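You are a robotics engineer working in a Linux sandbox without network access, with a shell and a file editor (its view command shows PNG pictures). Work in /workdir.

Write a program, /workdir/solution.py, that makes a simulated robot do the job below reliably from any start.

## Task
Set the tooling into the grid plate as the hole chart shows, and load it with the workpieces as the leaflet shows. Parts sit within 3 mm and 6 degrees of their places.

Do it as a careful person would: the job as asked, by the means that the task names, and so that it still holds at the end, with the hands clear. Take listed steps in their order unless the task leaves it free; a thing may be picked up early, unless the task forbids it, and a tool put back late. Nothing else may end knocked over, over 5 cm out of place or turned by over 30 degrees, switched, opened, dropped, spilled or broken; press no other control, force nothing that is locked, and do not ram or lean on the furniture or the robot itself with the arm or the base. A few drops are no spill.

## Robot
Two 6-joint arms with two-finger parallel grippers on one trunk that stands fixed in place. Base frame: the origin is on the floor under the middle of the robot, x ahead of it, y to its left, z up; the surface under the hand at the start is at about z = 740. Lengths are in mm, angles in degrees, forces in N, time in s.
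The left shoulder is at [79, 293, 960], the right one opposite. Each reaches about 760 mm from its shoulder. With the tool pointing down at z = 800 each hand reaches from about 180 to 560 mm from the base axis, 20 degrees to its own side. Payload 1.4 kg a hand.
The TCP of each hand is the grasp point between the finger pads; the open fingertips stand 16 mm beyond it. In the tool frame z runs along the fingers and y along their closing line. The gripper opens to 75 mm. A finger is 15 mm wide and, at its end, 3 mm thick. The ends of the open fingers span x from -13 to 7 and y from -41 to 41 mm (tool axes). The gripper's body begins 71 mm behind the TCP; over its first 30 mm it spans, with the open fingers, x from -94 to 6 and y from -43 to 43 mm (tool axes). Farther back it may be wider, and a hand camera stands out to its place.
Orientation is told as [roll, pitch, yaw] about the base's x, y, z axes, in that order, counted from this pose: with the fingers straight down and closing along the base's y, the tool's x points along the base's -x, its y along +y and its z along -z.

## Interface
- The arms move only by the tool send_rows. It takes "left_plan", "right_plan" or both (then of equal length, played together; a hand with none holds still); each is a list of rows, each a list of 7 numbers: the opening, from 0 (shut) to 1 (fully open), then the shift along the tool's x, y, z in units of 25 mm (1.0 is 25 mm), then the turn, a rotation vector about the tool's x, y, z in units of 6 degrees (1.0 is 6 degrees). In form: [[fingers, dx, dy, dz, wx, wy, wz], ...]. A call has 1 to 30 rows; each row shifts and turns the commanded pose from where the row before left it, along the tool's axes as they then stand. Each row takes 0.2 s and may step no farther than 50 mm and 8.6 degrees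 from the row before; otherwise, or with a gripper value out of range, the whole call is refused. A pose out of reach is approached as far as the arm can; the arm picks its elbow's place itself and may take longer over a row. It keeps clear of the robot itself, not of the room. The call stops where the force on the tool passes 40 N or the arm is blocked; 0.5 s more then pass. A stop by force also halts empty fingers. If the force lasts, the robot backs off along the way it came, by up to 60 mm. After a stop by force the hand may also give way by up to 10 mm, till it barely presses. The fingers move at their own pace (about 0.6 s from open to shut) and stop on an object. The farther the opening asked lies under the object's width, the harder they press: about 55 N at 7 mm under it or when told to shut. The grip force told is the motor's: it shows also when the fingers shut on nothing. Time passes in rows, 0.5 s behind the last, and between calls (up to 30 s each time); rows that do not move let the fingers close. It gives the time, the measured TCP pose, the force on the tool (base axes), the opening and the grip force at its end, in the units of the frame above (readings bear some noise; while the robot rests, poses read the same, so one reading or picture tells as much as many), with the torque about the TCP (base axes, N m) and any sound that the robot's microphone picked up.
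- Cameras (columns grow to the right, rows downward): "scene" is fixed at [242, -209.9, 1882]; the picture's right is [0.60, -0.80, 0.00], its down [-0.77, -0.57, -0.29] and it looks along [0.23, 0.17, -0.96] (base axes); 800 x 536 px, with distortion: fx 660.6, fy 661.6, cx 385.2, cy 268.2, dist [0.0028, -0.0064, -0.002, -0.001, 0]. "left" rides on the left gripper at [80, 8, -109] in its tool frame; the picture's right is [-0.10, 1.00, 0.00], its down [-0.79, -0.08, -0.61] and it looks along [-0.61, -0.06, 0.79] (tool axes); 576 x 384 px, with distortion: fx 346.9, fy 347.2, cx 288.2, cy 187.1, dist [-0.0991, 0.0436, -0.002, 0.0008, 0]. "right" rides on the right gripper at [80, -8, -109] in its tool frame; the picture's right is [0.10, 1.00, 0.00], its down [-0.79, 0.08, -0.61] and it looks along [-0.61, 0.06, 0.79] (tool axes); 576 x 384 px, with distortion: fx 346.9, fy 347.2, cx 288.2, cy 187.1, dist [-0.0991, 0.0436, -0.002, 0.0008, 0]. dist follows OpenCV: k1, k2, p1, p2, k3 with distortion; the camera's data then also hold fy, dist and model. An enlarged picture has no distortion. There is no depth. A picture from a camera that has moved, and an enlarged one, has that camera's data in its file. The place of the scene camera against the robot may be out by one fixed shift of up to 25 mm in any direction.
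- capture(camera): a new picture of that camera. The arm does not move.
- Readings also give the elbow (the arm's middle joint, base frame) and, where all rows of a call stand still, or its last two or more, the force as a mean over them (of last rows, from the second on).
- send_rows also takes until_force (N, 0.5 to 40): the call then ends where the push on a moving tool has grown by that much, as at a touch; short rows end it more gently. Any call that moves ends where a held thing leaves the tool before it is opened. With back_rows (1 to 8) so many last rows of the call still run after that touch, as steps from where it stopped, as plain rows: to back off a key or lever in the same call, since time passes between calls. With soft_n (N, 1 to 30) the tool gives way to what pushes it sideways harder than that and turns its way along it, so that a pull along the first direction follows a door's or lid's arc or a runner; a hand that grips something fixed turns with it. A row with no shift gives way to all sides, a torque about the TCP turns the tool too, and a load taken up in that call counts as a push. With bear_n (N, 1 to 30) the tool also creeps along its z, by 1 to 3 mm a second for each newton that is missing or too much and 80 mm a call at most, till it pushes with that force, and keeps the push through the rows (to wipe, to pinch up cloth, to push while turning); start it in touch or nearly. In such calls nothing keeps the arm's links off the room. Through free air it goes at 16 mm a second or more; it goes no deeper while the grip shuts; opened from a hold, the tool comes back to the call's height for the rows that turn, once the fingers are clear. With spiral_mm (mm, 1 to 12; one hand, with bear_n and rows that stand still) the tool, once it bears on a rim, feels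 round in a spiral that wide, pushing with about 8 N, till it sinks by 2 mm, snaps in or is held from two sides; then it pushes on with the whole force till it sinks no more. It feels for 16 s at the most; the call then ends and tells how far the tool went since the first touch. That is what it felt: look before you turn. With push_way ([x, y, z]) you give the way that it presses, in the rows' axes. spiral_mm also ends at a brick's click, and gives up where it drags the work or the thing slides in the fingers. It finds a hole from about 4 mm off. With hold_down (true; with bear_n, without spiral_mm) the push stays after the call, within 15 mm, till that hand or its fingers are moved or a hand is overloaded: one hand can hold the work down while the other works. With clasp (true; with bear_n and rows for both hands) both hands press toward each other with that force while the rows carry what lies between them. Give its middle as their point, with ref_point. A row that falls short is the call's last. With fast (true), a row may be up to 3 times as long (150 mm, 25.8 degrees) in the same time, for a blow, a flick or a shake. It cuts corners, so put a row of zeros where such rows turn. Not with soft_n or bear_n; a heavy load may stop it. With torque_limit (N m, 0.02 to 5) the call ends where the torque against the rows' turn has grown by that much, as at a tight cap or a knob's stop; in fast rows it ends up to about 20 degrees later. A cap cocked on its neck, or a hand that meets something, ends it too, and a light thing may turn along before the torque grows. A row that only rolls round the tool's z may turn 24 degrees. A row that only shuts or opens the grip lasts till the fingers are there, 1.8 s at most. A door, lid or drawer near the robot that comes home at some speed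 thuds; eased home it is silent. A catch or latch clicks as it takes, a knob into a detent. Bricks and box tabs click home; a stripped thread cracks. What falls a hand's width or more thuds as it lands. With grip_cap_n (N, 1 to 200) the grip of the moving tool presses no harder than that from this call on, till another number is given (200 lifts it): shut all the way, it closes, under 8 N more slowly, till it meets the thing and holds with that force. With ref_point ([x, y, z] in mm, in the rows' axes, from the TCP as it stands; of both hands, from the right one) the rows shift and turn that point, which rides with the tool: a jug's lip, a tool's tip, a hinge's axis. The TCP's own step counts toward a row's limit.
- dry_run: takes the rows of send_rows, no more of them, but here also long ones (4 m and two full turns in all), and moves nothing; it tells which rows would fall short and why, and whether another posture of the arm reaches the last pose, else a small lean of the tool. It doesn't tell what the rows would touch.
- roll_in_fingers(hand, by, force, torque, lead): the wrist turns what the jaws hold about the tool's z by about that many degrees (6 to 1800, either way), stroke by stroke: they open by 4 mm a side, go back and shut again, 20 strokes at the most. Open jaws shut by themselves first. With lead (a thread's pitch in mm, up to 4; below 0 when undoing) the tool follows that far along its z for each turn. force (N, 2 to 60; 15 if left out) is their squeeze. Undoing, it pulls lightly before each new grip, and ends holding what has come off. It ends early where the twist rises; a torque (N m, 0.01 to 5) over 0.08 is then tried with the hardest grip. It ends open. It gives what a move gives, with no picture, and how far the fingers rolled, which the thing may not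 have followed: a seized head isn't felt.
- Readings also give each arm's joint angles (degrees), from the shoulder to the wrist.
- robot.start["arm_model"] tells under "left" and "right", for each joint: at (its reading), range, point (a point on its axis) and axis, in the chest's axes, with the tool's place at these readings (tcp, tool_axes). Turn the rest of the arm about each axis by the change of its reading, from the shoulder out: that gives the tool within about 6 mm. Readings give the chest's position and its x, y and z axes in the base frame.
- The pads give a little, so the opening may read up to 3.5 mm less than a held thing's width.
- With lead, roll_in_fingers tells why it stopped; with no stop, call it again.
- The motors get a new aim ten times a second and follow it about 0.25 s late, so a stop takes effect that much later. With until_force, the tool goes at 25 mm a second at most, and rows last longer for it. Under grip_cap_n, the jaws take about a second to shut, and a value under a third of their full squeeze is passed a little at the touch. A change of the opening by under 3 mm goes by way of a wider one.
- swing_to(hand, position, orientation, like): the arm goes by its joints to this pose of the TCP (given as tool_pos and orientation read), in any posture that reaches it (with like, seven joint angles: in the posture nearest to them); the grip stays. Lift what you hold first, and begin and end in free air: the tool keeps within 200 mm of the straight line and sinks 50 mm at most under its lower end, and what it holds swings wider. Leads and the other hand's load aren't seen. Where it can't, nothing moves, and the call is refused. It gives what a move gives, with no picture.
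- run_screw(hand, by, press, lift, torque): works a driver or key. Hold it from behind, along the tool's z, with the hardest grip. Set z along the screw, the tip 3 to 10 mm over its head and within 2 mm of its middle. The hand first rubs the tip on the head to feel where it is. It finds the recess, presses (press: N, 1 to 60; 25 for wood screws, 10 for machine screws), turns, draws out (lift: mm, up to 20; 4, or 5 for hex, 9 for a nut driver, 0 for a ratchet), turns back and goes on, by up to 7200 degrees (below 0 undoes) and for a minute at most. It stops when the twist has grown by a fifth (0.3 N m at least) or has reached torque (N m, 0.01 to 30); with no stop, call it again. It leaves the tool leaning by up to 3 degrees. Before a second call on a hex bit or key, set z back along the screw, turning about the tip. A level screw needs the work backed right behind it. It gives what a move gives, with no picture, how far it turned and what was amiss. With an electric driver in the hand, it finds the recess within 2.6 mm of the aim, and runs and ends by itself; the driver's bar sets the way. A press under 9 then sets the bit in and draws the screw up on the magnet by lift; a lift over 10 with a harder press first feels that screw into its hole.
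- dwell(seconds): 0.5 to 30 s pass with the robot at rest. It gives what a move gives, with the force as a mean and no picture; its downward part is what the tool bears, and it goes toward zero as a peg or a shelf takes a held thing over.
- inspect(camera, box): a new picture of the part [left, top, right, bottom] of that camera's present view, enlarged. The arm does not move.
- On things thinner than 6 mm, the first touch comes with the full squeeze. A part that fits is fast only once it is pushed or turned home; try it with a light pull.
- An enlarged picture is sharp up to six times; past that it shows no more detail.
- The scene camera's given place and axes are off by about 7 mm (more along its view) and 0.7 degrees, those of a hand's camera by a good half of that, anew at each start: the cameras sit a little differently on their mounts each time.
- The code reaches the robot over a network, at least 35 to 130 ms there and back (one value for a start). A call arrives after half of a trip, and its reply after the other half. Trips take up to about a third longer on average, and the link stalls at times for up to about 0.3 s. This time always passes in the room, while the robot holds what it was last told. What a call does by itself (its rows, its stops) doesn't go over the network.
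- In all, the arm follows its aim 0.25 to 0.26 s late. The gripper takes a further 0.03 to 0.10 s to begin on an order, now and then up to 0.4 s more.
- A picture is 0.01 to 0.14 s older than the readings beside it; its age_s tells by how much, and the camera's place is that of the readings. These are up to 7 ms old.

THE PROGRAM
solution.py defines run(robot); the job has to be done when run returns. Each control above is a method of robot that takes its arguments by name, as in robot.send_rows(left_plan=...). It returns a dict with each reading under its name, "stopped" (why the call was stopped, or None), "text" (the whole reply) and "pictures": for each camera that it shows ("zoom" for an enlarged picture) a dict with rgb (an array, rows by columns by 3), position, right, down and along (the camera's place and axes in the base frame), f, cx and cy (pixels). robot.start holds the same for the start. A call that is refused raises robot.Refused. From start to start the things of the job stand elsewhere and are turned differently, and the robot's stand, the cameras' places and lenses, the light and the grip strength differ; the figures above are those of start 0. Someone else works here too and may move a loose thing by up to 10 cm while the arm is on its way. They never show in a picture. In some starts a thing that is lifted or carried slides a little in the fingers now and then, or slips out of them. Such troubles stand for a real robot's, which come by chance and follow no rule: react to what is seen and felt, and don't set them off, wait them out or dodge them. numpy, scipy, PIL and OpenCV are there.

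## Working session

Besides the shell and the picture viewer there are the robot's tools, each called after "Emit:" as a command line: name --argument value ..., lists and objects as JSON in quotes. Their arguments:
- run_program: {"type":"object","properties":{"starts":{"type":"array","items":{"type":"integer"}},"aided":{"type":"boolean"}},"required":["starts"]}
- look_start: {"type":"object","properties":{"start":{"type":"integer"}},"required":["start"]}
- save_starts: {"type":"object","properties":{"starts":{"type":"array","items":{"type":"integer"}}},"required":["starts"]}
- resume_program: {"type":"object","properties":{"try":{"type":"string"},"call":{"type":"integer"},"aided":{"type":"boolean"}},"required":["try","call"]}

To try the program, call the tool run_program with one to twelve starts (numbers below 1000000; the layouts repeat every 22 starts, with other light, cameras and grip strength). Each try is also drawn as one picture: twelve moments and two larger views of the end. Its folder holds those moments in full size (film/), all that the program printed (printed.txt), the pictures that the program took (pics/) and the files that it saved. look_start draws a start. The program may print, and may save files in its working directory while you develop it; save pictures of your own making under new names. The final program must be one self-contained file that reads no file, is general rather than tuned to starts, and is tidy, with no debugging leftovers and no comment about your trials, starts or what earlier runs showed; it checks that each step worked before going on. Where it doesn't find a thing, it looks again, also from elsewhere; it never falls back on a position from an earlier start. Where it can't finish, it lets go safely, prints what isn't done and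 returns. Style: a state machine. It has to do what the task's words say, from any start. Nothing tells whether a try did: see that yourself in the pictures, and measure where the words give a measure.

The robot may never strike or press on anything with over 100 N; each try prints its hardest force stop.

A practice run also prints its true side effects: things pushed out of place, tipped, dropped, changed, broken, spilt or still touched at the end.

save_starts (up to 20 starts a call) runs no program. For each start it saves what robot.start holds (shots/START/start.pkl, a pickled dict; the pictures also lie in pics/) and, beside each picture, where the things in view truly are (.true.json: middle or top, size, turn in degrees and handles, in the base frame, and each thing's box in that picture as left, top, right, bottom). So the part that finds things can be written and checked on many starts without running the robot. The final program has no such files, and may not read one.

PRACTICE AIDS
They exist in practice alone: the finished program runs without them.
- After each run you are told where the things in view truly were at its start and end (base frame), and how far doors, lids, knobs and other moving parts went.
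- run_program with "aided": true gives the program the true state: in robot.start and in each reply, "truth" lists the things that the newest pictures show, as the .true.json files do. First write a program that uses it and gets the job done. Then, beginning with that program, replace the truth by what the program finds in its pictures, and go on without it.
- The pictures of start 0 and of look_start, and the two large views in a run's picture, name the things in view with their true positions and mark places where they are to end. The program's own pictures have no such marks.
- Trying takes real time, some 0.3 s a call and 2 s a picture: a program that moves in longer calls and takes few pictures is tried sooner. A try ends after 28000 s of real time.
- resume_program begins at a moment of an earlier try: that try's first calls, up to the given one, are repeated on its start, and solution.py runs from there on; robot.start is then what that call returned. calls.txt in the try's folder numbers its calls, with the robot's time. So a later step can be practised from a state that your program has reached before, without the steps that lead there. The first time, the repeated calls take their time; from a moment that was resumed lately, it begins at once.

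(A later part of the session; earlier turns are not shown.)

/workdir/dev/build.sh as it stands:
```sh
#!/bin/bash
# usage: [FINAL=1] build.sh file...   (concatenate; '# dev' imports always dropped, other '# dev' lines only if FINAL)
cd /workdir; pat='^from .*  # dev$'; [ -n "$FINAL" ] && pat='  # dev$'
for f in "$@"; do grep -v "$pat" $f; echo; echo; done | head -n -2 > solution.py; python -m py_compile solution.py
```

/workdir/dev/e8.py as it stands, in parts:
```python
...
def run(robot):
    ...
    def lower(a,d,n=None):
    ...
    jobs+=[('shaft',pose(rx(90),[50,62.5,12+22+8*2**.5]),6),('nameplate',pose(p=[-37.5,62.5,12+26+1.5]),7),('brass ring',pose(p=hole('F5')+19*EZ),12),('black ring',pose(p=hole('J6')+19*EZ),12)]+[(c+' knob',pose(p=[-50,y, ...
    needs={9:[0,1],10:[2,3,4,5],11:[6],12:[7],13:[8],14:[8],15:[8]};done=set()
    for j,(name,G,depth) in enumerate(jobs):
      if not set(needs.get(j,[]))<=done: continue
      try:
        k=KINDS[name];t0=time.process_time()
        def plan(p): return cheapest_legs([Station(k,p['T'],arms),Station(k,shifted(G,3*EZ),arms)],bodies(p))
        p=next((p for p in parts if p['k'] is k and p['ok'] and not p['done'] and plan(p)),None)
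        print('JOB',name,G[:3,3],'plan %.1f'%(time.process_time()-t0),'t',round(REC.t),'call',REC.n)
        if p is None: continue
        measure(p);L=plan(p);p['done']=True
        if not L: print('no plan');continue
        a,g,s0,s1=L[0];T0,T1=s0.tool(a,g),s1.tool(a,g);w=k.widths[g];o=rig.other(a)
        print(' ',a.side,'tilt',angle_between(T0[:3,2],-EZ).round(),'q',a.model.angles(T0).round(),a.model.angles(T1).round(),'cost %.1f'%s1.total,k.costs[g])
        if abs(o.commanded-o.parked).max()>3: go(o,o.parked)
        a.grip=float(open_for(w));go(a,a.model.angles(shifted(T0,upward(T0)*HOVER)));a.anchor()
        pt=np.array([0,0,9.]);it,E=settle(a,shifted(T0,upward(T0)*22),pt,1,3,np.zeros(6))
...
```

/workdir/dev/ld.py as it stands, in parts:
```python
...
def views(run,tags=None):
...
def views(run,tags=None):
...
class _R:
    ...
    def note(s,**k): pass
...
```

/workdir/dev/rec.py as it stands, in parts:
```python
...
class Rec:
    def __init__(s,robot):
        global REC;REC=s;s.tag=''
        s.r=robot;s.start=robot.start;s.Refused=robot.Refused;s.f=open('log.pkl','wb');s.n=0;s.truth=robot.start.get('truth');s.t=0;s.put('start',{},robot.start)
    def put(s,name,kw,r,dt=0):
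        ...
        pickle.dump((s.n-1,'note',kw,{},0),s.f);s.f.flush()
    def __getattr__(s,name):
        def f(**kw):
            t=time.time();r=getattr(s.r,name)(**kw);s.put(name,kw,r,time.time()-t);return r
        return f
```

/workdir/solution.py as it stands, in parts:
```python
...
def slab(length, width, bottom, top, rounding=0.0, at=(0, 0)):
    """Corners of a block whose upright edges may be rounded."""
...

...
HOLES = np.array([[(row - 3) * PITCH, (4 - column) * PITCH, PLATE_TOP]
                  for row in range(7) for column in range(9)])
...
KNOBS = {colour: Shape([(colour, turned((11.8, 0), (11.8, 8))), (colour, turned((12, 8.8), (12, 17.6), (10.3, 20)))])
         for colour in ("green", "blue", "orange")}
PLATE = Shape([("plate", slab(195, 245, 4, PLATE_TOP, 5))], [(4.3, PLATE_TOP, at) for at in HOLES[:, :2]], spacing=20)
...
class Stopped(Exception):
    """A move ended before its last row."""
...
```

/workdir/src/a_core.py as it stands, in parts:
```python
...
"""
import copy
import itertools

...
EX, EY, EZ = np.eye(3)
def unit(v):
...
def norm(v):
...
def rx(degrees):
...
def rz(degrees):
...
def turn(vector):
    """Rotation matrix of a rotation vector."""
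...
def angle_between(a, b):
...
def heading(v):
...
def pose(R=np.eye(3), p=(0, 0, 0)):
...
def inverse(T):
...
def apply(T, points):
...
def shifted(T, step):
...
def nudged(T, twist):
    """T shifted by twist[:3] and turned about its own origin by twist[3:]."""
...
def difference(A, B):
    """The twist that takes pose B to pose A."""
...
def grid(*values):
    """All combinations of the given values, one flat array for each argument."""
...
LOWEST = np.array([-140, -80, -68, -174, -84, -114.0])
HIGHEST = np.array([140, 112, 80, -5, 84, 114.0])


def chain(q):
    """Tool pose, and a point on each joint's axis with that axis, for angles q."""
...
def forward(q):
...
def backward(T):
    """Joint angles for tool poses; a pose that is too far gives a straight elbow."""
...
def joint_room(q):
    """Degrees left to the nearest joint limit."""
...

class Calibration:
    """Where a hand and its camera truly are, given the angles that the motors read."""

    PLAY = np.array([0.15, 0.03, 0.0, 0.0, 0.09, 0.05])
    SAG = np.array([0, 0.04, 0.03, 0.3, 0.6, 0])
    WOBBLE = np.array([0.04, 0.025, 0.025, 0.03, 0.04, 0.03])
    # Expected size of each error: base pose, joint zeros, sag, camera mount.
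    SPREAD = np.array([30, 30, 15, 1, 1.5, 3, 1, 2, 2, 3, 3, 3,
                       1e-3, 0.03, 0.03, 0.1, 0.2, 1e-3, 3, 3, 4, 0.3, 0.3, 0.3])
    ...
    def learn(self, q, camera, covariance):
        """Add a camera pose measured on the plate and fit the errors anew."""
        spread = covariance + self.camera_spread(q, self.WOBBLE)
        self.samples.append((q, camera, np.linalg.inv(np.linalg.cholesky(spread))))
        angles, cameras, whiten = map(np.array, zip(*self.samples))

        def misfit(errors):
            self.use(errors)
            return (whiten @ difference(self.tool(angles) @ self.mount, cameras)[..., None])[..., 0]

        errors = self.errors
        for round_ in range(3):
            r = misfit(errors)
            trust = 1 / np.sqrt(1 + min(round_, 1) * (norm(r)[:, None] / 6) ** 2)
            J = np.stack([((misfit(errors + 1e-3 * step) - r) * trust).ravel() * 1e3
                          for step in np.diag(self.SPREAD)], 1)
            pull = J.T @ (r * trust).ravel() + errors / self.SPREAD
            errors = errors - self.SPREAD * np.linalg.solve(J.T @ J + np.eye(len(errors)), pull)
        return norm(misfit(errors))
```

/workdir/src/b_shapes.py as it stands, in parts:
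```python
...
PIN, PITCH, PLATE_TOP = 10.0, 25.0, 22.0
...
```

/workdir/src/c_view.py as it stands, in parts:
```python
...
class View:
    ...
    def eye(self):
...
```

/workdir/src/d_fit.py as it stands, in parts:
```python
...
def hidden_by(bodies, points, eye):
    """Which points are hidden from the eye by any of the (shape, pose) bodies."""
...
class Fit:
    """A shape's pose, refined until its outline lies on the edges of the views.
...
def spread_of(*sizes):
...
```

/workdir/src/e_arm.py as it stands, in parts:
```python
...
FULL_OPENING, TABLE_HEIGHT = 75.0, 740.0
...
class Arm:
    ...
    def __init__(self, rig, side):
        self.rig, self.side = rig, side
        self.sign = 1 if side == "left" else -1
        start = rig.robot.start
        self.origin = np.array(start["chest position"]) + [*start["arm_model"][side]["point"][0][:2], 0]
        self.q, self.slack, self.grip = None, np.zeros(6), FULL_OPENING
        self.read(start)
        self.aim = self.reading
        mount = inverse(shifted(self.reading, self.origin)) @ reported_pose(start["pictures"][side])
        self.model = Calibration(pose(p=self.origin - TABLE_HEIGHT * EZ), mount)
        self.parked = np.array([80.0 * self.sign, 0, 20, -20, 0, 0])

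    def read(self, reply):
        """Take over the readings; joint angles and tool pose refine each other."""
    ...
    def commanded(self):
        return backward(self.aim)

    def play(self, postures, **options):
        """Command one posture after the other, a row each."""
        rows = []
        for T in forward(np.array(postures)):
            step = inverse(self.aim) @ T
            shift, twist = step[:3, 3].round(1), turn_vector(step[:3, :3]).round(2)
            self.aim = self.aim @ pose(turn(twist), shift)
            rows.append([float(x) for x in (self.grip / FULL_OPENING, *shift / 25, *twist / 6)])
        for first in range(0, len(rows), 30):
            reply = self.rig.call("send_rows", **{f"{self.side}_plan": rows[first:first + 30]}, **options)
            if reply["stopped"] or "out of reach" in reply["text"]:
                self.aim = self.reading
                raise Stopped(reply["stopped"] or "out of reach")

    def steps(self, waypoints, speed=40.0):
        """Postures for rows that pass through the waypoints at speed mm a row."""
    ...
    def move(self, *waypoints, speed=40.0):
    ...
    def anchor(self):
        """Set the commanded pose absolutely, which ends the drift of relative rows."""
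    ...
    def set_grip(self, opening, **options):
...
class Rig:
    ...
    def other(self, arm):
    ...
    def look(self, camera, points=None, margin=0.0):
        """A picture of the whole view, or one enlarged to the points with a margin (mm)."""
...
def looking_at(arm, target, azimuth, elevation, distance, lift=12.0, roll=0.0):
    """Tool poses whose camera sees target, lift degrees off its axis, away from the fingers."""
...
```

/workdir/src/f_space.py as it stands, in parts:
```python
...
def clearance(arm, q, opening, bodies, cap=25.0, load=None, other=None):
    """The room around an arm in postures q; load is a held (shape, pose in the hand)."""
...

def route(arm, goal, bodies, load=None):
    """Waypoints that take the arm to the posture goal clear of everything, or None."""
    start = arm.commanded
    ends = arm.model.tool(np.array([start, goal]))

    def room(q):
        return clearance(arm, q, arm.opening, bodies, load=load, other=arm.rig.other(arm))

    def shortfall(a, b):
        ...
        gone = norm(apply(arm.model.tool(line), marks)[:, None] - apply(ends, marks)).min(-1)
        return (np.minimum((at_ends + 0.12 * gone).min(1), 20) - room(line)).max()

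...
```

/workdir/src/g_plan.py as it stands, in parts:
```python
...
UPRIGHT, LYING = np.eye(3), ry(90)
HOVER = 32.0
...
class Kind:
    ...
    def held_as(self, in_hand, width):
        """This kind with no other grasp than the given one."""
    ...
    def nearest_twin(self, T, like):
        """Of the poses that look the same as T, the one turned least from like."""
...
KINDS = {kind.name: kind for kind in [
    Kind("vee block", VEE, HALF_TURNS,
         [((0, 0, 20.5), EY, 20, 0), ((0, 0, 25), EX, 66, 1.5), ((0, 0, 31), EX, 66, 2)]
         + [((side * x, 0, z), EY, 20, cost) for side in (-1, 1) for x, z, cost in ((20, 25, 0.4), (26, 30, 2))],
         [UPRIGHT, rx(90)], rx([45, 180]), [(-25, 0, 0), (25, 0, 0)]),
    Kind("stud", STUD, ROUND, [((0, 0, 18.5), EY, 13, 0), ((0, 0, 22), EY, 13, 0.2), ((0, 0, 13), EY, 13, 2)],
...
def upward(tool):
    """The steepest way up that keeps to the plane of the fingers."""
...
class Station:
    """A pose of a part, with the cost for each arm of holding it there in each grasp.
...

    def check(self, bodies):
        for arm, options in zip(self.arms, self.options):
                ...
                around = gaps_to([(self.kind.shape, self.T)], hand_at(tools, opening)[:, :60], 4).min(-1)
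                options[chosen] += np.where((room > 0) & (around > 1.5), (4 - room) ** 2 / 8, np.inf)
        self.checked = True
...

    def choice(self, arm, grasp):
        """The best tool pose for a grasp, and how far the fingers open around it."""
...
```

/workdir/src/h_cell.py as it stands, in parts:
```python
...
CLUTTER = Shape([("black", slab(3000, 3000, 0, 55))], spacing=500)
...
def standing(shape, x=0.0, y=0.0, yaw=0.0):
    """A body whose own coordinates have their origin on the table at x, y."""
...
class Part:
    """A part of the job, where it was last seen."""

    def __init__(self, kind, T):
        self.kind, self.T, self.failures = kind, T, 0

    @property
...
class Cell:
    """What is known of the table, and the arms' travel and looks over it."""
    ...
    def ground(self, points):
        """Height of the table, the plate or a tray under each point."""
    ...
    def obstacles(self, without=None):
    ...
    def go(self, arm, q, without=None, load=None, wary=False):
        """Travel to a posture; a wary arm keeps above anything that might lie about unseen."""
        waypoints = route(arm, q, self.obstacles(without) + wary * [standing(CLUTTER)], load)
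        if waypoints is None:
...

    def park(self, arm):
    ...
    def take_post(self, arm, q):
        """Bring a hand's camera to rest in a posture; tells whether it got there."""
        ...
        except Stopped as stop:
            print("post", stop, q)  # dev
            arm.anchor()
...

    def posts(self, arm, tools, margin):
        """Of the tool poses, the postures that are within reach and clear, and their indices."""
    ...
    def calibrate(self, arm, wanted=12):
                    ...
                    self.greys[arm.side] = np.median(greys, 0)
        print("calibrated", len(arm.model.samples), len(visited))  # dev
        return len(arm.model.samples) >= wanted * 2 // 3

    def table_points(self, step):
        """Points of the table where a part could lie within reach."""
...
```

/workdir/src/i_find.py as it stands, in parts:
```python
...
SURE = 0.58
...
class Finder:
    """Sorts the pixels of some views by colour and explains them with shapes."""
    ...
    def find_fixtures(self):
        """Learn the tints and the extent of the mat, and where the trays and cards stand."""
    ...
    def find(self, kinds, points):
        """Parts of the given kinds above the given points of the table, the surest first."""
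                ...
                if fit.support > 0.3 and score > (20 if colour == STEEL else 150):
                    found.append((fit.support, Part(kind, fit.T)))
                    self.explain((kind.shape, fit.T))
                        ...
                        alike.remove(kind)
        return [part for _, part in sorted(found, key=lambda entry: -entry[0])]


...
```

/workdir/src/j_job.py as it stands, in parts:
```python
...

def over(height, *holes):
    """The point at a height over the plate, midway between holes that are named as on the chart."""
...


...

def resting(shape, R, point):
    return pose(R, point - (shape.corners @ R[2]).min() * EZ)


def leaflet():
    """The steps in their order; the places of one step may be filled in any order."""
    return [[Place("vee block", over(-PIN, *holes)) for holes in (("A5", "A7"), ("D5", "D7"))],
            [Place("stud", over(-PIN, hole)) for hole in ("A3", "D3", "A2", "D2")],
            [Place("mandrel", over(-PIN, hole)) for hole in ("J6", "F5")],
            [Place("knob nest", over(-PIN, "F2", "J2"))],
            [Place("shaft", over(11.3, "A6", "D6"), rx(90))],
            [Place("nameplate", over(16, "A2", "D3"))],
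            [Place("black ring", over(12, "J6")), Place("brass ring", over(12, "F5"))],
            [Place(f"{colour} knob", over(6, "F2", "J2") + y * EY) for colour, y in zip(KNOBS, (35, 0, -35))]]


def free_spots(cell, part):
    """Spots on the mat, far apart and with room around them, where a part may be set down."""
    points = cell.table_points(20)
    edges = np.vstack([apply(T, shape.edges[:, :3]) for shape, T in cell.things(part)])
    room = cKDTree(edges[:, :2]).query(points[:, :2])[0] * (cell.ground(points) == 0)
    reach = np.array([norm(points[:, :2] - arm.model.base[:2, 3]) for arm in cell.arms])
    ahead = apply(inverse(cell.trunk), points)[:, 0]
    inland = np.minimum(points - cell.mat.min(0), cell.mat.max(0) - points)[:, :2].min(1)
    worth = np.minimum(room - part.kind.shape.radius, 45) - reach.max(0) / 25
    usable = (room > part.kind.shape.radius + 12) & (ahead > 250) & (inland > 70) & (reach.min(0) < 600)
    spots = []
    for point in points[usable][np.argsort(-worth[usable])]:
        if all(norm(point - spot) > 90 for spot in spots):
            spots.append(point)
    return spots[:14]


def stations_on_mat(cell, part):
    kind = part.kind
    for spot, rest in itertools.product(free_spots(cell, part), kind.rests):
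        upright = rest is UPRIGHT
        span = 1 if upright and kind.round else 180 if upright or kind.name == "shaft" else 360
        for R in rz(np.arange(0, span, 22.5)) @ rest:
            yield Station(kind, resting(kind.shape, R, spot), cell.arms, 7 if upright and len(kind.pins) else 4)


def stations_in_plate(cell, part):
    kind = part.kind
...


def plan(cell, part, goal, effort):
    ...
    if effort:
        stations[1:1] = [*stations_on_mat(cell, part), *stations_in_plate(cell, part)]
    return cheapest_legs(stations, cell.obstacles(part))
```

View /workdir/start0/pics/000_scene.png

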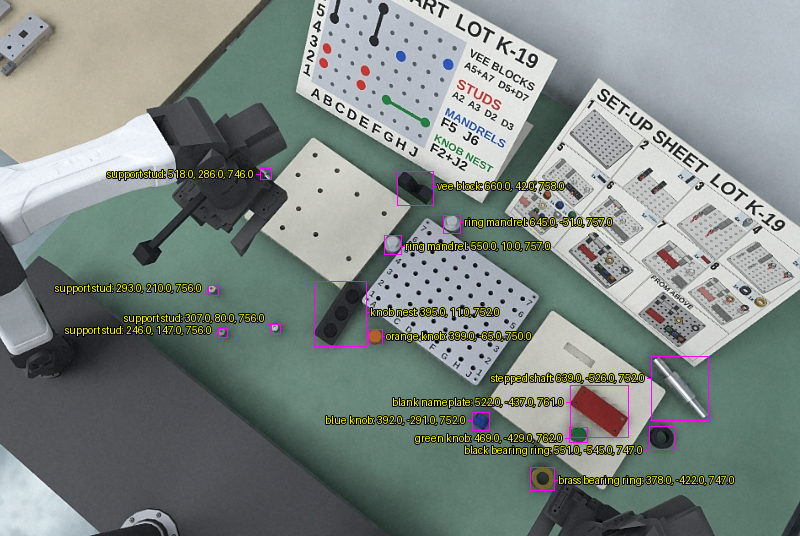

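```bash
cd /workdir && python - <<'E'
import re
def sub(f,a,b):
    s=open(f).read();assert s.count(a)==1,(f,a,s.count(a));open(f,'w').write(s.replace(a,b))
sub('src/a_core.py','''class Calibration:''','''def strain(q, force, point=(0, 0, 0)):
    """How far beyond q the soft joints are commanded to push with a force (N) at a point of the tool."""
    T, points, axes = chain(q)
    levers = np.cross(axes, apply(T, point)[..., None, :] - points) / 1000
    return (levers @ force[..., None])[..., 0] / STIFFNESS


class Calibration:''')
sub('src/a_core.py','''HIGHEST = np.array([140, 112, 80, -5, 84, 114.0])
''','''HIGHEST = np.array([140, 112, 80, -5, 84, 114.0])
STIFFNESS = np.radians([80, 75, 80, 12, 10, 10])
''')
sub('src/e_arm.py','self.q, self.slack, self.grip = None, np.zeros(6), FULL_OPENING','self.q, self.slack, self.grip, self.load = None, np.zeros(6), FULL_OPENING, 0.0')
sub('src/e_arm.py','''        return backward(self.aim)
''','''        q = backward(self.aim)
        return q - strain(q, self.load * EZ)
''')
sub('src/e_arm.py','''a row each."""
        rows = []
        for T in forward(np.array(postures)):''','''a row each, with an allowance for the load (N)."""
        rows, postures = [], np.array(postures)
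        for T in forward(postures + strain(postures, self.load * EZ)):''')
sub('src/h_cell.py','''            print("post", stop, q)  # dev''','''            REC.say("post", stop, q)  # dev''')
sub('src/h_cell.py','''        print("calibrated"''','''        REC.say("calibrated"''')
sub('src/h_cell.py','''    def __init__(self, kind, T):
        self.kind, self.T, self.failures = kind, T, 0
''','''    def __init__(self, kind, T, support):
        self.kind, self.T, self.support, self.failures = kind, T, support, 0
''')
sub('src/i_find.py','found.append((fit.support, Part(kind, fit.T)))','found.append(Part(kind, fit.T, fit.support))')
sub('src/i_find.py','return [part for _, part in sorted(found, key=lambda entry: -entry[0])]','return sorted(found, key=lambda part: -part.support)')
open('src/h_cell.py','a').write('''
    def vantages(self, arm, points, distances, count, without=None):
        """Visit postures from which an arm sees the points from different sides."""
        target, things = points.mean(0), self.things(without)
        skew, elevation, distance, roll = grid(range(-90, 91, 15), range(32, 83, 10), distances, (-30, 0, 30))
        azimuth = heading(target - arm.model.base[:3, 3]) + skew + self.random.uniform(-7, 7)
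        tools = looking_at(arm, target, azimuth, elevation, distance, roll=roll)
        q, chosen = self.posts(arm, tools, 20)
        eyes = apply(tools[chosen], arm.model.mount[:3, 3])
        worth = np.array([1.01 - hidden_by(things, points, eye).mean() for eye in eyes]) ** 2 / distance[chosen]
        worth /= 1 + ((elevation[chosen] - 47) / 50) ** 2 + norm((q - arm.commanded) / 300) ** 2
        for _ in range(min(count + 2, len(q))):
            best = worth.argmax()
            worth *= np.minimum(angle_between(eyes - target, eyes[best] - target) / 50, 1)
            if count and self.take_post(arm, q[best]):
                count -= 1
                yield q[best]

    def close_views(self, arm, part):
        """Enlarged pictures of a part from two sides."""
        points = apply(part.T, part.kind.shape.skin[::4, :3])
        return [self.rig.look(arm.side, points, 16)
                for _ in self.vantages(arm, points, (170, 220, 290, 380), 2, part)]

    def nearest_arm(self, point):
        return min(self.arms, key=lambda arm: norm(point - arm.model.base[:3, 3]))
''')
E
cat > dev/sub.py <<'E'
def sub(f,a,b):
    f='/workdir/src/'+f if '/' not in f else f
    s=open(f).read();assert s.count(a)==1,(f,a,s.count(a));open(f,'w').write(s.replace(a,b))
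E
cat > src/k_hand.py <<'E'
from j_job import *  # dev
# -------------------------------------------------------------------- handling

NO_PUSH = np.zeros(3)

# By a kind's last word: its weight (N), how deep it sinks into its seat, how far it
# leans to catch the seat's rim and how far from the seat it first touches down.
SEATING = {"block": (2.0, PIN, 12, 5), "stud": (0.2, PIN, 12, 5), "mandrel": (1.0, PIN, 12, 5),
           "nest": (0.8, PIN, 12, 5), "shaft": (2.8, 8, 0, 0), "nameplate": (0.3, 7, 0, 2),
           "ring": (0.7, 12, 0, 2), "knob": (0.2, 8, 12, 5)}


class Hand:
    """Fine moves of an arm with one part, corrected by the arm's own camera.

    The first joint turns smoothly, so it sets the sideways position.  The others stick
    and slip, so along the arm's plane a part is dragged until its seat catches it.
    """

    def __init__(self, cell, arm, part):
        self.cell, self.arm, self.part = cell, arm, part
        self.weight, self.depth, self.lean, self.run_up = SEATING[part.kind.name.split()[-1]]
        self.point, self.correction, self.push = 9 * EZ, pose(), NO_PUSH
        self.hold, self.width = None, 0.0

    @property
    def tool(self):
        return self.correction @ self.arm.tool

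    @property
    def gripping(self):
        return self.arm.grip == 0 and -4.5 < self.arm.opening - self.width < 2.5

    def angles(self, T):
        return self.arm.model.angles(inverse(self.correction) @ T)

    def miss(self, T):
        return apply(T, self.point) - apply(self.tool, self.point)

    def sideways(self, q):
        return unit(self.arm.model.base[:3, :3] @ rz(q[0] + self.arm.model.zeros[0])[:, 1] * [1, 1, 0])

    def travel(self, T, way):
        """Go to a posture some way above a tool pose."""
        self.correction = pose()
        q = self.angles(shifted(T, way * HOVER + np.outer([22, 12, 0], EZ)))
        fine = (joint_room(q) > 2) & (q[:, 2] > -50) | [False, False, True]
        self.cell.park(self.cell.rig.other(self.arm))
        if self.hold is None:
            self.cell.go(self.arm, q[fine][0])
        else:
            self.cell.go(self.arm, q[fine][0], self.part, (self.part.kind.shape, self.hold))
        self.arm.anchor()

    def settle(self, T):
        """Shake the joints onto a pose, and learn the load from how far they stay under it."""
        arm, q, self.push = self.arm, self.angles(T), NO_PUSH
        shake = np.outer(np.linspace(1.6, 0.6, 8) * (-1) ** np.arange(8), arm.FRICTION)
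        arm.play([*arm.steps([q], 12), *(q + shake), q])
        per_newton = strain(q, EZ)
        REC.say("  settle", self.miss(T), "load %.1f %+.1f" % (arm.load, (q - arm.q) @ per_newton / (per_newton @ per_newton)))  # dev
        arm.load += np.clip(0.7 * (q - arm.q) @ per_newton / (per_newton @ per_newton), -1, 1)

    def glide(self, T, rows, push=NO_PUSH, shake=0.0, in_plane=True):
        """Move the point straight to where T has it, against the joints' friction and with a push (N)."""
        arm, tip = self.arm, pose(p=self.point)
        twist, side = difference(T @ tip, self.tool @ tip), self.sideways(arm.q)
        if in_plane:
            twist = np.concatenate([twist[:3] - side * (side @ twist[:3]), side * (side @ twist[3:])])
        path = np.array([nudged(self.tool @ tip, twist * share) for share in np.linspace(0, 1, rows)])
        q = self.angles(path @ inverse(tip)) - arm.slack
        q += np.clip((q[-1] - q[0]) / 0.25, -1, 1) * 0.8 * abs(arm.FRICTION)
        q += strain(q, np.linspace(self.push, push, rows) @ arm.model.base[:3, :3], self.point)
        q += shake * np.outer((-1) ** np.arange(rows), arm.FRICTION)
        self.push = push
        arm.play([*arm.steps(q[:1]), *q[1:]])
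        REC.say("  glide", np.array([np.cross(side, EZ), side, EZ]) @ -self.miss(T), difference(self.tool, T)[3:], arm.force)  # dev

    def relax(self):
        self.push, self.arm.load = NO_PUSH, 0.0
        self.arm.move(self.arm.q, speed=15.0)

    def sight(self, body, spread, points, margin):
        """Correct the tool's pose by a picture of a known body; tells whether that showed."""
        shape, T = body
        view = self.cell.rig.look(self.arm.side, points, margin)
        view.doubt = 0.02
        others = [other for other in self.cell.things(self.part) if other[0] is not shape]
        if self.hold is not None:
            others.append((self.part.kind.shape, self.arm.tool @ self.hold))
        fit = Fit(shape, T, spread, [view], others, (4, 2, 1))
        REC.say("  sight %.2f" % fit.support, difference(T, fit.T)[:3])  # dev
        if fit.support > 0.42:
            self.correction = T @ inverse(fit.T)
        return fit.support > 0.42

    def swivel(self, distance, onward):
        """Shift the point sideways with the first joint; onward if it last turned the same way."""
        arm, q = self.arm, self.arm.commanded
        step = np.degrees(distance / norm(apply(arm.reading, self.point)[:2]))
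        q[0] = q[0] + 0.8 * step if onward else arm.q[0] + np.sign(step) * arm.FRICTION[0] + step
        arm.play([(arm.commanded + q) / 2, q])

    def align(self, T, tolerance, *landmark):
        """Bring the point into the arm's plane through its place in T; tells whether the landmark showed."""
        last = 0.0
        for _ in range(6):
            seen = self.sight(*landmark)
            distance = self.miss(T) @ self.sideways(self.arm.q)
            REC.say("  align %.2f" % distance)  # dev
            if abs(distance) < tolerance or not seen and self.hold is None:
                break
            self.swivel(distance, distance * last > 0)
            last = distance
        return seen

    def reach_for(self, T, opening):
        """Hover over a grasp; tells whether the part is still seen there."""
        hover, (shape, place) = shifted(T, upward(T) * HOVER), self.part.body
        self.arm.grip = opening
        self.travel(T, upward(T))
        self.settle(hover)
        return self.align(hover, 1.5, self.part.body, spread_of(1.5, 1.5, 1, 0.1, 0.1, 0.1),
                          apply(place, shape.corners), 14)

    def grip(self, T, grasp, width):
        """Sink onto a grasp and shut the fingers; tells whether they hold the part."""
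        self.glide(T, 9, in_plane=False)
        for _ in range(2):
            if norm(self.miss(T) * [1, 1, 1.4]) > 2.2:
                self.glide(T, 4, shake=0.5, in_plane=False)
        self.width = width
        hold = shifted(inverse(grasp), self.miss(T) @ T[:3, :3] * [1, 0, 1])
        self.relax()
        self.arm.set_grip(0)
        REC.say("  opening %.1f of %.0f" % (self.arm.opening, width))  # dev
        self.hold = hold if self.gripping else None
        return self.gripping

    def lift(self, height):
        self.push, self.arm.load = NO_PUSH, self.weight
        self.glide(shifted(self.tool, height * EZ), 10, shake=0.7)

    def look_at_hold(self):
        """Measure how the part lies in the fingers; tells by how much (mm) that has changed."""
        arm, shape, before = self.arm, self.part.kind.shape, self.hold
        view = self.cell.rig.look(arm.side, apply(arm.tool @ before, shape.corners), 12)
        view.doubt, axes = 0.05, np.kron(np.eye(2), arm.tool[:3, :3])
        spread, options = axes @ spread_of(2, 1, 2, 0.7, 4, 0.7) @ axes.T, []
        for size in np.linspace(0, 1, 40):
            guess = nudged(before, self.cell.random.normal(0, size, 6) * [6, 0, 6, 0, 20, 0])
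            fit = Fit(shape, arm.tool @ guess, spread, [view], reaches=(4, 2, 1))
            hold = inverse(arm.tool) @ fit.T
            change = norm(apply(hold, shape.corners) - apply(before, shape.corners)).max()
            options.append((fit.support - 0.008 * change, change, hold))
        worth, change, self.hold = max(options, key=lambda option: option[0])
        REC.say("  hold %.2f (first %.2f)" % (worth, options[0][0]), difference(self.hold, before), "opening %.1f" % arm.opening)  # dev
        REC.note(tag="held", k=self.part.kind.name, T=arm.tool @ self.hold)  # dev
        return change

    def approaches(self, T):
        """The ways into the seat that leave room: (leading point, tool pose at the rim, run-up)."""
        kind, seated = self.part.kind, T @ self.hold
        side, bodies = self.sideways(self.angles(T)), self.cell.obstacles(self.part)
        bottom = apply(seated, kind.shape.corners)[:, 2].min()
        tips = apply(seated, kind.pins) if len(kind.pins) else np.array([[*seated[:2, 3], bottom]])
        options = []
        for share, way in itertools.product((1, 0.7, 0.4, 0), (1, -1)):
            R, run_up = turn(-side * way * share * self.lean), np.cross(side, EZ) * way * self.run_up
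            lead = tips[np.argmin(tips @ R[2])]
            rim = pose(R, lead + self.depth * EZ) @ shifted(T, -lead)
            q = self.angles(shifted(rim, np.outer([1.3, -0.4], run_up)))
            room = np.minimum(clearance(self.arm, q, self.width, bodies, 3), joint_room(q)).min()
            stretch = max(-50 - q[:, 2].min(), 0)
            options.append((3 - room + stretch / 4 - 2 * share - 0.35 * way, way, apply(inverse(T), lead), rim, run_up))
        options.sort(key=lambda option: option[0])
        reverse = next(option for option in options if option[1] != options[0][1])
        REC.say("  approach cost %.1f way %d, reverse %.1f" % (*options[0][:2], reverse[0]))  # dev
        return [option[2:] for option in (options[0], options[0], reverse) if option[0] < options[0][0] + 2.5]

    def insert(self, T, attempt):
        """Work the part into the seat where the tool has pose T; tells whether it went home."""
        approaches = self.approaches(T)
        self.point, rim, run_up = approaches[attempt % len(approaches)]
        aside = self.sideways(self.arm.q) * (0, 0, 0, 1.3, -1.3)[attempt % 5]
        start = shifted(rim, run_up + aside + 8 * EZ)
        self.settle(start)
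        self.align(start, 0.5, self.cell.fixtures["plate"], spread_of(1, 1, 1, 0.15, 0.15, 0.15),
                   apply(T, self.point), 28 + self.part.kind.shape.radius / 2)
        self.glide(shifted(rim, run_up), 5, -1.5 * EZ)
        self.glide(shifted(rim, -0.6 * run_up), 10, -4 * EZ - 0.4 * run_up)
        self.glide(shifted(T, (self.depth - 3) * EZ), 10, -5 * EZ, 1.0)
        for force in (5, 8, 11):
            self.glide(T, 8, -force * EZ, 1.0)
            rise = (self.tool @ self.hold - T @ self.hold)[2, 3]
            if not 1.2 < rise < self.depth - 1.5:
                break
        REC.say("  INSERT", self.part.kind.name, attempt, "rise %.1f" % rise, self.arm.q.round())  # dev
        if rise > 3:
            self.relax()
            self.lift(self.depth + 16 - rise)
        return rise <= 3

    def set_down(self, T):
        """Lower the part until it touches the ground, about where the tool has pose T."""
        self.point = self.hold[:3, 3]
        self.settle(shifted(T, 12 * EZ))
        self.glide(T, 7, -(1.5 + self.weight) * EZ)

    def release(self, opening):
        self.relax()
        self.hold, self.point = None, 9 * EZ
        self.arm.set_grip(opening)
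        self.glide(shifted(self.tool, upward(self.tool) * HOVER), 8, in_plane=False)
E
cat > src/l_run.py <<'E'
from k_hand import *  # dev
# ------------------------------------------------------------ the state machine

State = enum.Enum("State", "FIND_PLATE CALIBRATE SURVEY CHOOSE EXAMINE SEARCH PLAN PICK CARRY PLACE "
                           "VERIFY RECOVER FINAL_CHECK FINISH DONE")
PATIENCE = 9


class Job:
    """Each state is the method of its name, which returns the next state."""

    def __init__(self, robot):
        self.robot, self.cell, self.steps = robot, Cell(robot), leaflet()
        self.places = [place for step in self.steps for place in step]
        self.place = self.part = self.arm = self.hand = self.leg = self.target = None
        self.surveys = self.attempts = self.stops = self.checks = 0

    def run(self):
        state = State.FIND_PLATE
        while state is not State.DONE:
            REC.state(self, state)  # dev
            try:
                state = getattr(self, state.name.lower())()
            except (Stopped, self.robot.Refused):
                REC.say("STOP", traceback.format_exc()[-700:])  # dev
                self.stops += 1
                state = State.RECOVER if self.stops < 60 else State.FINISH if self.stops < 64 else State.DONE
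        undone = [place.name for place in self.places if place.part is None]
        print("Not done: " + ", ".join(undone) if undone else "All parts are in place.")

    def loose(self, kind):
        placed = [place.part for place in self.places]
        return [part for part in self.cell.parts if part.kind is kind and part not in placed]

    def missing(self):
        """The kinds of the parts whose whereabouts aren't known."""
        wanted = collections.Counter(place.kind for place in self.places)
        return list((wanted - collections.Counter(part.kind for part in self.cell.parts)).elements())

    def failed(self, state):
        self.place.failures += 1
        self.part.failures += 1
        return state

    def measure(self, part, views):
        """Fit a part's pose anew to some views."""
        shape, others, fits = part.kind.shape, self.cell.things(part), []
        for size, flip in itertools.product(np.linspace(0, 1, 8), (0, 180)):
            guess = nudged(part.T, self.cell.random.normal(0, size, 6) * [4, 4, 3, 6, 6, 6]) @ pose(rx(flip))
            fits.append(Fit(shape, guess, spread_of(4, 4, 4, 8, 8, 8), views, others, (5, 2.5, 1.2, 1.2)))
        fit = max(fits, key=lambda fit: fit.support + 0.03 * fit.T[2, 2])
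        REC.say("  measure", part.kind.name, "%.2f/%.2f" % tuple(max(f.support for f in fits[k::2]) for k in (0, 1)), fit.T[:3, 3], fit.T[:3, 3] - part.T[:3, 3], "tilt %.0f" % angle_between(fit.T[:3, 2], EZ), len(views))  # dev
        REC.note(tag="measured", k=part.kind.name, T=fit.T, views=len(views))  # dev
        part.support = fit.support
        if fit.support > 0.3:
            part.T = fit.T

    def look_for_missing(self, points):
        """Search above some points of the table; doubtful finds get a close look."""
        cell = self.cell
        finder = Finder(cell, cell.survey(points[cell.random.permutation(len(points))[:700]]))
        if not cell.tints:
            finder.find_fixtures()
        for part in finder.find(self.missing(), points):
            REC.say("  found", part.kind.name, part.T[:3, 3].round(), "%.2f" % part.support)  # dev
            if part.kind in self.missing():
                if part.support < SURE:
                    self.measure(part, cell.close_views(cell.nearest_arm(part.T[:3, 3]), part))
                if part.support > SURE - 0.02 * self.surveys:
                    cell.parts.append(part)

    def find_plate(self):
        for arm in self.cell.arms:
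            arm.move(arm.parked)
        return State.CALIBRATE if self.cell.find_plate() else State.FINISH

    def calibrate(self):
        return State.SURVEY if all(map(self.cell.calibrate, self.cell.arms)) else State.FINISH

    def survey(self):
        self.look_for_missing(self.cell.table_points(4))
        self.surveys += 1
        return State.SURVEY if self.missing() and self.surveys < 2 else State.CHOOSE

    def choose(self):
        """Take the next place of the leaflet, and the part that is easiest to bring there."""
        lacking = {place.kind.name for place in self.places if place.part is None}
        for step in self.steps:
            places = [place for place in step
                      if place.part is None and place.failures < PATIENCE and place.base not in lacking]
            if places:
                break
        else:
            return State.FINAL_CHECK
        self.place, options = min(places, key=lambda place: place.failures // 3), []
        for part in self.loose(self.place.kind):
            cost, legs = plan(self.cell, part, self.place.T, 0)
            in_the_way = norm((part.T - self.place.T)[:2, 3]) < part.kind.shape.radius
            options.append((min(cost, 20) + 4 * part.failures - 100 * in_the_way, part,
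                            legs[0][0] if legs else self.cell.nearest_arm(part.T[:3, 3])))
        if not options:
            self.place.failures += 3
            return State.SURVEY
        _, self.part, self.arm = min(options, key=lambda option: option[0])
        return State.EXAMINE

    def examine(self):
        self.measure(self.part, self.cell.close_views(self.arm, self.part))
        if self.part.support < SURE - 0.03 * (1 + self.place.failures):
            return self.failed(State.SEARCH)
        if self.place.holds(self.part):
            self.place.fill(self.part)
            return State.CHOOSE
        return State.PLAN

    def search(self):
        """Look for a part around the spot where it was last known to be."""
        self.cell.parts.remove(self.part)
        points = self.cell.table_points(4)
        self.look_for_missing(points[norm(points[:, :2] - self.part.T[:2, 3]) < 115 + self.part.kind.shape.radius])
        return State.CHOOSE

    def plan(self):
        for effort, bearable in enumerate((8, 16, np.inf)):
            cost, legs = plan(self.cell, self.part, self.place.T, effort)
            if cost < bearable:
                self.leg, self.arm = legs[0], legs[0][0]
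                REC.say("  plan %.1f" % cost, [(a.side, s1.T[:3, 3].round(), a.model.angles(s0.choice(a, g)[0]).round(), a.model.angles(s1.choice(a, g)[0]).round()) for a, g, s0, s1 in legs])  # dev
                return State.PICK
        self.place.failures += 2
        return self.failed(State.CHOOSE)

    def pick(self):
        (arm, grasp, source, _), kind = self.leg, self.part.kind
        tool, opening = source.choice(arm, grasp)
        self.hand, self.attempts = Hand(self.cell, arm, self.part), 0
        if not self.hand.reach_for(tool, opening) and self.part.failures % 2 == 0:
            return self.failed(State.EXAMINE)
        if not self.hand.grip(tool, kind.grasps[grasp], kind.widths[grasp]):
            self.hand.release(opening)
            return self.failed(State.EXAMINE)
        self.hand.lift(HOVER)
        return State.CARRY

    def carry(self):
        """Take the part to where the plan has it go or, if the hold doesn't allow that, to the mat."""
        hand = self.hand
        if not hand.gripping:
            return State.RECOVER
        hand.look_at_hold()
        wanted = self.leg[3] if self.attempts < 6 else None
        self.target = destination(self.cell, self.arm, self.part, self.part.kind.held_as(hand.hold, hand.width), wanted)
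        REC.say("  target", self.target.T[:3, 3].round(), self.target.seat, "%.1f" % self.target.costs.min())  # dev
        hand.travel(self.target.choice(self.arm, 0)[0], EZ)
        return State.PLACE

    def place(self):
        pass

    def verify(self):
        """Check from where the hand let go that the part sits in its place."""
        view = self.cell.rig.look(self.arm.side, apply(self.part.T, self.part.kind.shape.corners), 20)
        if not self.place.shown_by(self.cell, self.part, [view]):
            return State.EXAMINE
        self.place.fill(self.part)
        return State.CHOOSE
E
```

```text
(no output)
```

```bash
cd /workdir && python - <<'E'
import sys;sys.path.insert(0,'dev')
from sub import sub
sub('a_core.py','import copy\n','import collections\nimport copy\nimport enum\n')
sub('l_run.py','PICK CARRY PLACE ','PICK CARRY PUT ')
sub('l_run.py','''    def place(self):
        pass
''','''    def put(self):
        hand, (tool, opening) = self.hand, self.target.choice(self.arm, 0)
        if not hand.gripping:
            return State.RECOVER
        self.attempts += 1
        if hand.look_at_hold() > 4 and self.attempts < 9:
            return State.CARRY
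        goal = self.part.kind.nearest_twin(self.target.T, tool @ hand.hold)
        if not self.target.seat:
            hand.set_down(goal @ inverse(hand.hold))
        elif not hand.insert(goal @ inverse(hand.hold), self.attempts - 1):
            return State.PUT if self.attempts < 6 else self.failed(State.CARRY)
        self.part.T = goal
        hand.release(opening)
        return State.VERIFY if self.place.holds(self.part.T) else State.EXAMINE
''')
sub('l_run.py','if self.place.holds(self.part):','if self.place.holds(self.part.T):')
open('src/l_run.py','a').write('''
    def recover(self):
        """Get clear after a move was stopped or a part was lost."""
        hand = self.hand
        for arm in self.cell.arms:
            arm.anchor()
        if hand is None:
            return State.CHOOSE if self.surveys else State.CALIBRATE if self.cell.fixtures else State.FIND_PLATE
        if hand.hold is None:
            if hand.tool[2, 3] < 70:
                hand.release(max(hand.arm.grip, hand.width + 11))
            return self.failed(State.CHOOSE)
        self.attempts += 2
        if hand.gripping and self.attempts < 13:
            hand.lift(np.clip(90 - hand.tool[2, 3], 2, HOVER))
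            return State.CARRY
        self.part.T = hand.below()
        if hand.gripping:
            hand.glide(self.part.T @ inverse(hand.hold), 20)
        hand.release(hand.width + 11)
        return self.failed(State.SEARCH)

    def final_check(self):
        """Look at the plate again; a part that bears another is shown by that one."""
        cell, arm = self.cell, self.cell.nearest_arm(PLATE.middle)
        quarters = [slab(80, 110, 25, 50, at=at) for at in itertools.product((-40, 45), (-60, 60))]
        views = [cell.rig.look(arm.side, quarter, 12)
                 for _ in cell.vantages(arm, HOLES + 30 * EZ, (300, 380), 3) for quarter in quarters]
        bases = {place.base for place in self.places if place.part}
        doubtful = [place for place in self.places
                    if place.part and place.kind.name not in bases and not place.shown_by(cell, place.part, views)]
        for place in doubtful:
            place.part = None
        self.checks += 1
        return State.CHOOSE if doubtful else State.FINISH

    def finish(self):
        hand = self.hand
        if hand and hand.hold is not None:
            hand.glide(hand.below() @ inverse(hand.hold), 20)
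            hand.release(hand.width + 11)
        for arm in self.cell.arms:
            self.cell.park(arm)
        return State.DONE


def run(robot):
    robot = Rec(robot)  # dev
    Job(robot).run()
''')
sub('l_run.py','''            return State.FINAL_CHECK
''','''            return State.FINAL_CHECK if self.checks < 3 else State.FINISH
''')
sub('k_hand.py','''    def set_down(self, T):''','''    def below(self):
        """The pose of the held part on the ground right under it."""
        T = self.tool @ self.hold
        return resting(self.part.kind.shape, T[:3, :3], [*T[:2, 3], self.cell.ground(T[:3, 3])])

    def set_down(self, T):''')
s=open('src/j_job.py').read()
a=s.index('def over');b=s.index('def free_spots')
s=s[:a]+'''def resting(shape, R, point):
    return pose(R, point - (shape.corners @ R[2]).min() * EZ)


class Place:
    """Where a part belongs: at a height over the plate, midway between holes of the chart, and on what."""

    def __init__(self, name, holes, height=-PIN, base=None, R=UPRIGHT, aside=0):
        self.name, self.kind, self.base, self.part, self.failures = f"{name} at {holes}", KINDS[name], base, None, 0
        middle = np.mean([HOLES[9 * (int(row) - 1) + "ABCDEFGHJ".index(column)] for column, row in holes.split("-")], 0)
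        self.T = resting(self.kind.shape, R, middle + [0, aside, height])

    def holds(self, T):
        error = difference(self.kind.nearest_twin(T, self.T), self.T)
        return norm(error[:3]) < 2.8 and norm(error[3:]) < 5.5

    def shown_by(self, cell, part, views):
        fit = Fit(self.kind.shape, self.T, spread_of(1.5, 1.5, 1.5, 2, 2, 2), views, cell.things(part))
        REC.say("  shown", self.name, "%.2f" % fit.support, difference(fit.T, self.T))  # dev
        REC.note(tag="shown", k=part.kind.name, T=fit.T, views=len(views))  # dev
        return fit.support > SURE - 0.05 and self.holds(fit.T)

    def fill(self, part):
        self.part, part.T = part, self.T


def leaflet():
    """The steps in their order; the places of one step may be filled in any order."""
    return [[Place("vee block", holes) for holes in ("A5-A7", "D5-D7")],
            [Place("stud", hole) for hole in ("A3", "D3", "A2", "D2")],
            [Place("mandrel", hole) for hole in ("J6", "F5")],
            [Place("knob nest", "F2-J2")],
            [Place("shaft", "A6-D6", 11.3, "vee block", rx(90))],
            [Place("nameplate", "A2-D3", 16, "stud")],
            [Place("black ring", "J6", 12, "mandrel"), Place("brass ring", "F5", 12, "mandrel")],
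            [Place(f"{colour} knob", "F2-J2", 6, "knob nest", aside=y) for colour, y in zip(KNOBS, (35, 0, -35))]]


'''+s[b:]
a=s.index('def stations_on_mat');b=s.index('def stations_in_plate')
s=s[:a]+'''def stations_on_mat(cell, part, kind, arms, rests):
    for spot, rest in itertools.product(free_spots(cell, part), rests):
        upright = rest is UPRIGHT
        span = 1 if upright and kind.round else 180 if upright or kind.name == "shaft" else 360
        for R in rz(np.arange(0, span, 22.5)) @ rest:
            yield Station(kind, resting(kind.shape, R, spot), arms, 7 if upright and len(kind.pins) else 4)


'''+s[b:]
s=s.replace('[*stations_on_mat(cell, part), *stations_in_plate(cell, part)]','[*stations_on_mat(cell, part, part.kind, cell.arms, part.kind.rests),\n                         *stations_in_plate(cell, part)]')
s+='''

def destination(cell, arm, part, held, wanted):
    """The station for a part that is held in a given way: the wanted one, or else one on the mat."""
    as_it_is = (arm.tool @ inverse(held.grasps[0]))[:3, :3]
    for stations in ([Station(held, wanted.T, [arm], seat=wanted.seat)] if wanted else [],
                     *(stations_on_mat(cell, part, held, [arm], rests) for rests in (held.rests, [as_it_is]))):
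        for station in sorted(stations, key=lambda station: station.cost + station.costs.min()):
            station.check(cell.obstacles(part), 1.5)
            if np.isfinite(station.costs.min()):
                return station
    raise Stopped("there is nowhere to put the part")
'''
open('src/j_job.py','w').write(s)
sub('g_plan.py','def check(self, bodies):','def check(self, bodies, leeway=0.0):')
sub('g_plan.py','np.where((room > 0) & (around > 1.5), ','np.where(np.minimum(room, around - 1.5) > -leeway, ')
# route: separate clutter
sub('f_space.py','''def route(arm, goal, bodies, load=None):
    """Waypoints that take the arm to the posture goal clear of everything, or None."""''','''def route(arm, goal, groups, load=None):
    """Waypoints that take the arm to the posture goal clear of each group of bodies, or None."""''')
sub('f_space.py','''        return clearance(arm, q, arm.opening, bodies, load=load, other=arm.rig.other(arm))
''','''        return np.array([clearance(arm, q, arm.opening, bodies, load=load, other=arm.rig.other(arm))
                         for bodies in groups])
''')
sub('f_space.py','(at_ends + 0.12 * gone).min(1)','(at_ends[:, None] + 0.12 * gone).min(-1)')
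sub('h_cell.py','self.obstacles(without) + wary * [standing(CLUTTER)]','[self.obstacles(without)] + wary * [[standing(CLUTTER)]]')
sub('/workdir/dev/rec.py','''    def __getattr__''','''    def say(s,*a):
        print(*a,file=s.txt,flush=True)
    def state(s,job,st):
        import resource
        s.tag=st.name;s.say('%s call %d t=%.0f cpu=%.0f mem=%d'%(st.name,s.n-1,s.t,time.process_time(),resource.getrusage(0).ru_maxrss/1024),job.place.name if job.place else '')
        c=job.cell
        if st.name in('CHOOSE','PLAN','SEARCH','SURVEY'):
            s.note(tag='world',state=st.name,m={a.side:dict(a.model.__dict__) for a in c.arms},fx={n:T for n,(_,T) in c.fixtures.items()},parts=[(p.kind.name,p.T,p.failures) for p in c.parts],greys=c.greys,tints=c.tints,mat=c.mat,
              filled=[c.parts.index(p.part) if p.part else None for p in job.places],place=job.places.index(job.place) if job.place else None,part=c.parts.index(job.part) if job.part in c.parts else None,
              arms={a.side:(a.aim,a.grip,a.load,a.q,a.slack) for a in c.arms},scene=c.rig.scene_camera)
    def __getattr__''')
sub('/workdir/dev/rec.py',"s.tag=''","s.tag='';s.txt=open('log.txt','w')")
E
dev/build.sh src/*.py dev/rec.py; python -m pyflakes solution.py 2>&1 | head
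```

```text
python3.13: No module named pyflakes
```

Emit:
run_program --starts '[10,12]' --aided true

```text
start 10: the program crashed; ended at 236 s after 170 calls; force stops 0; side effects: fx vee0 is still touched; picture: runs/018_start10/film.png
truly, at the start (base frame, mm): vee block middle [470.0, 338.0, 758.0], turned 21.0 degrees; vee block middle [667.0, 15.0, 758.0], turned -172.0 degrees; stepped shaft middle [330.0, -358.0, 752.0], turned -146.0 degrees; support stud middle [335.0, 60.0, 756.0], turned 112.0 degrees; support stud middle [401.0, -35.0, 756.0], turned 174.0 degrees; support stud middle [627.0, 3.0, 756.0], turned -11.0 degrees; support stud middle [417.0, 298.0, 756.0], turned -64.0 degrees; blank nameplate middle [530.0, -442.0, 761.0], turned -90.0 degrees; ring mandrel middle [653.0, 232.0, 757.0], turned -132.0 degrees; brass bearing ring middle [405.0, -485.0, 747.0], turned 148.0 degrees; ring mandrel middle [297.0, -113.0, 757.0], turned 82.0 degrees; black bearing ring middle [379.0, -85.0, 747.0], turned -37.0 degrees; knob nest middle [250.0, 43.0, 752.0], turned -81.0 degrees; green knob middle [655.0, -369.0, 750.0], turned 49.0 degrees; blue knob middle [588.0, -529.0, 750.0], turned 53.0 degrees; orange knob middle [653.0, -561.0, 750.0], turned 143.0 degrees
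truly, at the end (base frame, mm): vee block middle [576.0, -27.0, 820.0], turned 89.0 degrees; vee block middle [667.0, 15.0, 758.0], turned -172.0 degrees; stepped shaft middle [330.0, -358.0, 752.0], turned -146.0 degrees; support stud middle [335.0, 60.0, 756.0], turned 112.0 degrees; support stud middle [401.0, -35.0, 756.0], turned 174.0 degrees; support stud middle [627.0, 3.0, 756.0], turned -11.0 degrees; support stud middle [417.0, 298.0, 756.0], turned -64.0 degrees; blank nameplate middle [530.0, -442.0, 761.0], turned -90.0 degrees; ring mandrel middle [653.0, 232.0, 757.0], turned -132.0 degrees; brass bearing ring middle [405.0, -485.0, 747.0], turned 148.0 degrees; ring mandrel middle [297.0, -113.0, 757.0], turned 82.0 degrees; black bearing ring middle [379.0, -85.0, 747.0], turned -37.0 degrees; knob nest middle [250.0, 43.0, 752.0], turned -81.0 degrees; green knob middle [655.0, -369.0, 750.0], turned 49.0 degrees; blue knob middle [588.0, -529.0, 750.0], turned 53.0 degrees; orange knob middle [653.0, -561.0, 750.0], turned 143.0 degrees
Traceback (most recent call last):
  File "solution.py", line 2087, in run
    Job(robot).run()
    ~~~~~~~~~~~~~~^^
  File "solution.py", line 1882, in run
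    state = getattr(self, state.name.lower())()
  File "solution.py", line 2014, in carry
    return State.PLACE
           ^^^^^^^^^^^
AttributeError: type object 'State' has no attribute 'PLACE'. Did you mean: 'PLAN'?

start 12: the program crashed; ended at 240 s after 173 calls; force stops 0; side effects: fx vee1 is still touched; picture: runs/018_start12/film.png
truly, at the start (base frame, mm): vee block middle [660.0, 343.0, 758.0], turned 153.0 degrees; vee block middle [602.0, 540.0, 758.0], turned 36.0 degrees; stepped shaft middle [481.0, -364.0, 752.0], turned -12.0 degrees; support stud middle [305.0, 345.0, 756.0], turned -58.0 degrees; support stud middle [652.0, 163.0, 756.0], turned 169.0 degrees; support stud middle [507.0, 495.0, 756.0], turned -42.0 degrees; support stud middle [444.0, 202.0, 756.0], turned 87.0 degrees; blank nameplate middle [555.0, -223.0, 761.0], turned -83.0 degrees; ring mandrel middle [528.0, 554.0, 757.0], turned -45.0 degrees; brass bearing ring middle [654.0, -222.0, 759.0], turned 156.0 degrees; ring mandrel middle [375.0, 202.0, 757.0], turned 167.0 degrees; black bearing ring middle [459.0, -70.0, 758.0], turned -2.0 degrees; knob nest middle [353.0, 72.0, 752.0], turned 58.0 degrees; green knob middle [372.0, -79.0, 750.0], turned 131.0 degrees; blue knob middle [632.0, -168.0, 762.0], turned -139.0 degrees; orange knob middle [401.0, -193.0, 750.0], turned -10.0 degrees
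truly, at the end (base frame, mm): vee block middle [660.0, 343.0, 758.0], turned 153.0 degrees; vee block middle [347.0, 470.0, 806.0], turned 0.0 degrees; stepped shaft middle [481.0, -364.0, 752.0], turned -12.0 degrees; support stud middle [305.0, 345.0, 756.0], turned -58.0 degrees; support stud middle [652.0, 163.0, 756.0], turned 169.0 degrees; support stud middle [507.0, 495.0, 756.0], turned -42.0 degrees; support stud middle [444.0, 202.0, 756.0], turned 87.0 degrees; blank nameplate middle [555.0, -223.0, 761.0], turned -83.0 degrees; ring mandrel middle [528.0, 554.0, 757.0], turned -45.0 degrees; brass bearing ring middle [654.0, -222.0, 759.0], turned 156.0 degrees; ring mandrel middle [375.0, 202.0, 757.0], turned 167.0 degrees; black bearing ring middle [459.0, -70.0, 758.0], turned -2.0 degrees; knob nest middle [353.0, 72.0, 752.0], turned 58.0 degrees; green knob middle [372.0, -79.0, 750.0], turned 131.0 degrees; blue knob middle [632.0, -168.0, 762.0], turned -139.0 degrees; orange knob middle [401.0, -193.0, 750.0], turned -10.0 degrees
Traceback (most recent call last):
  File "solution.py", line 2087, in run
    Job(robot).run()
    ~~~~~~~~~~~~~~^^
  File "solution.py", line 1882, in run
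    state = getattr(self, state.name.lower())()
  File "solution.py", line 2014, in carry
    return State.PLACE
           ^^^^^^^^^^^
AttributeError: type object 'State' has no attribute 'PLACE'. Did you mean: 'PLAN'?
```

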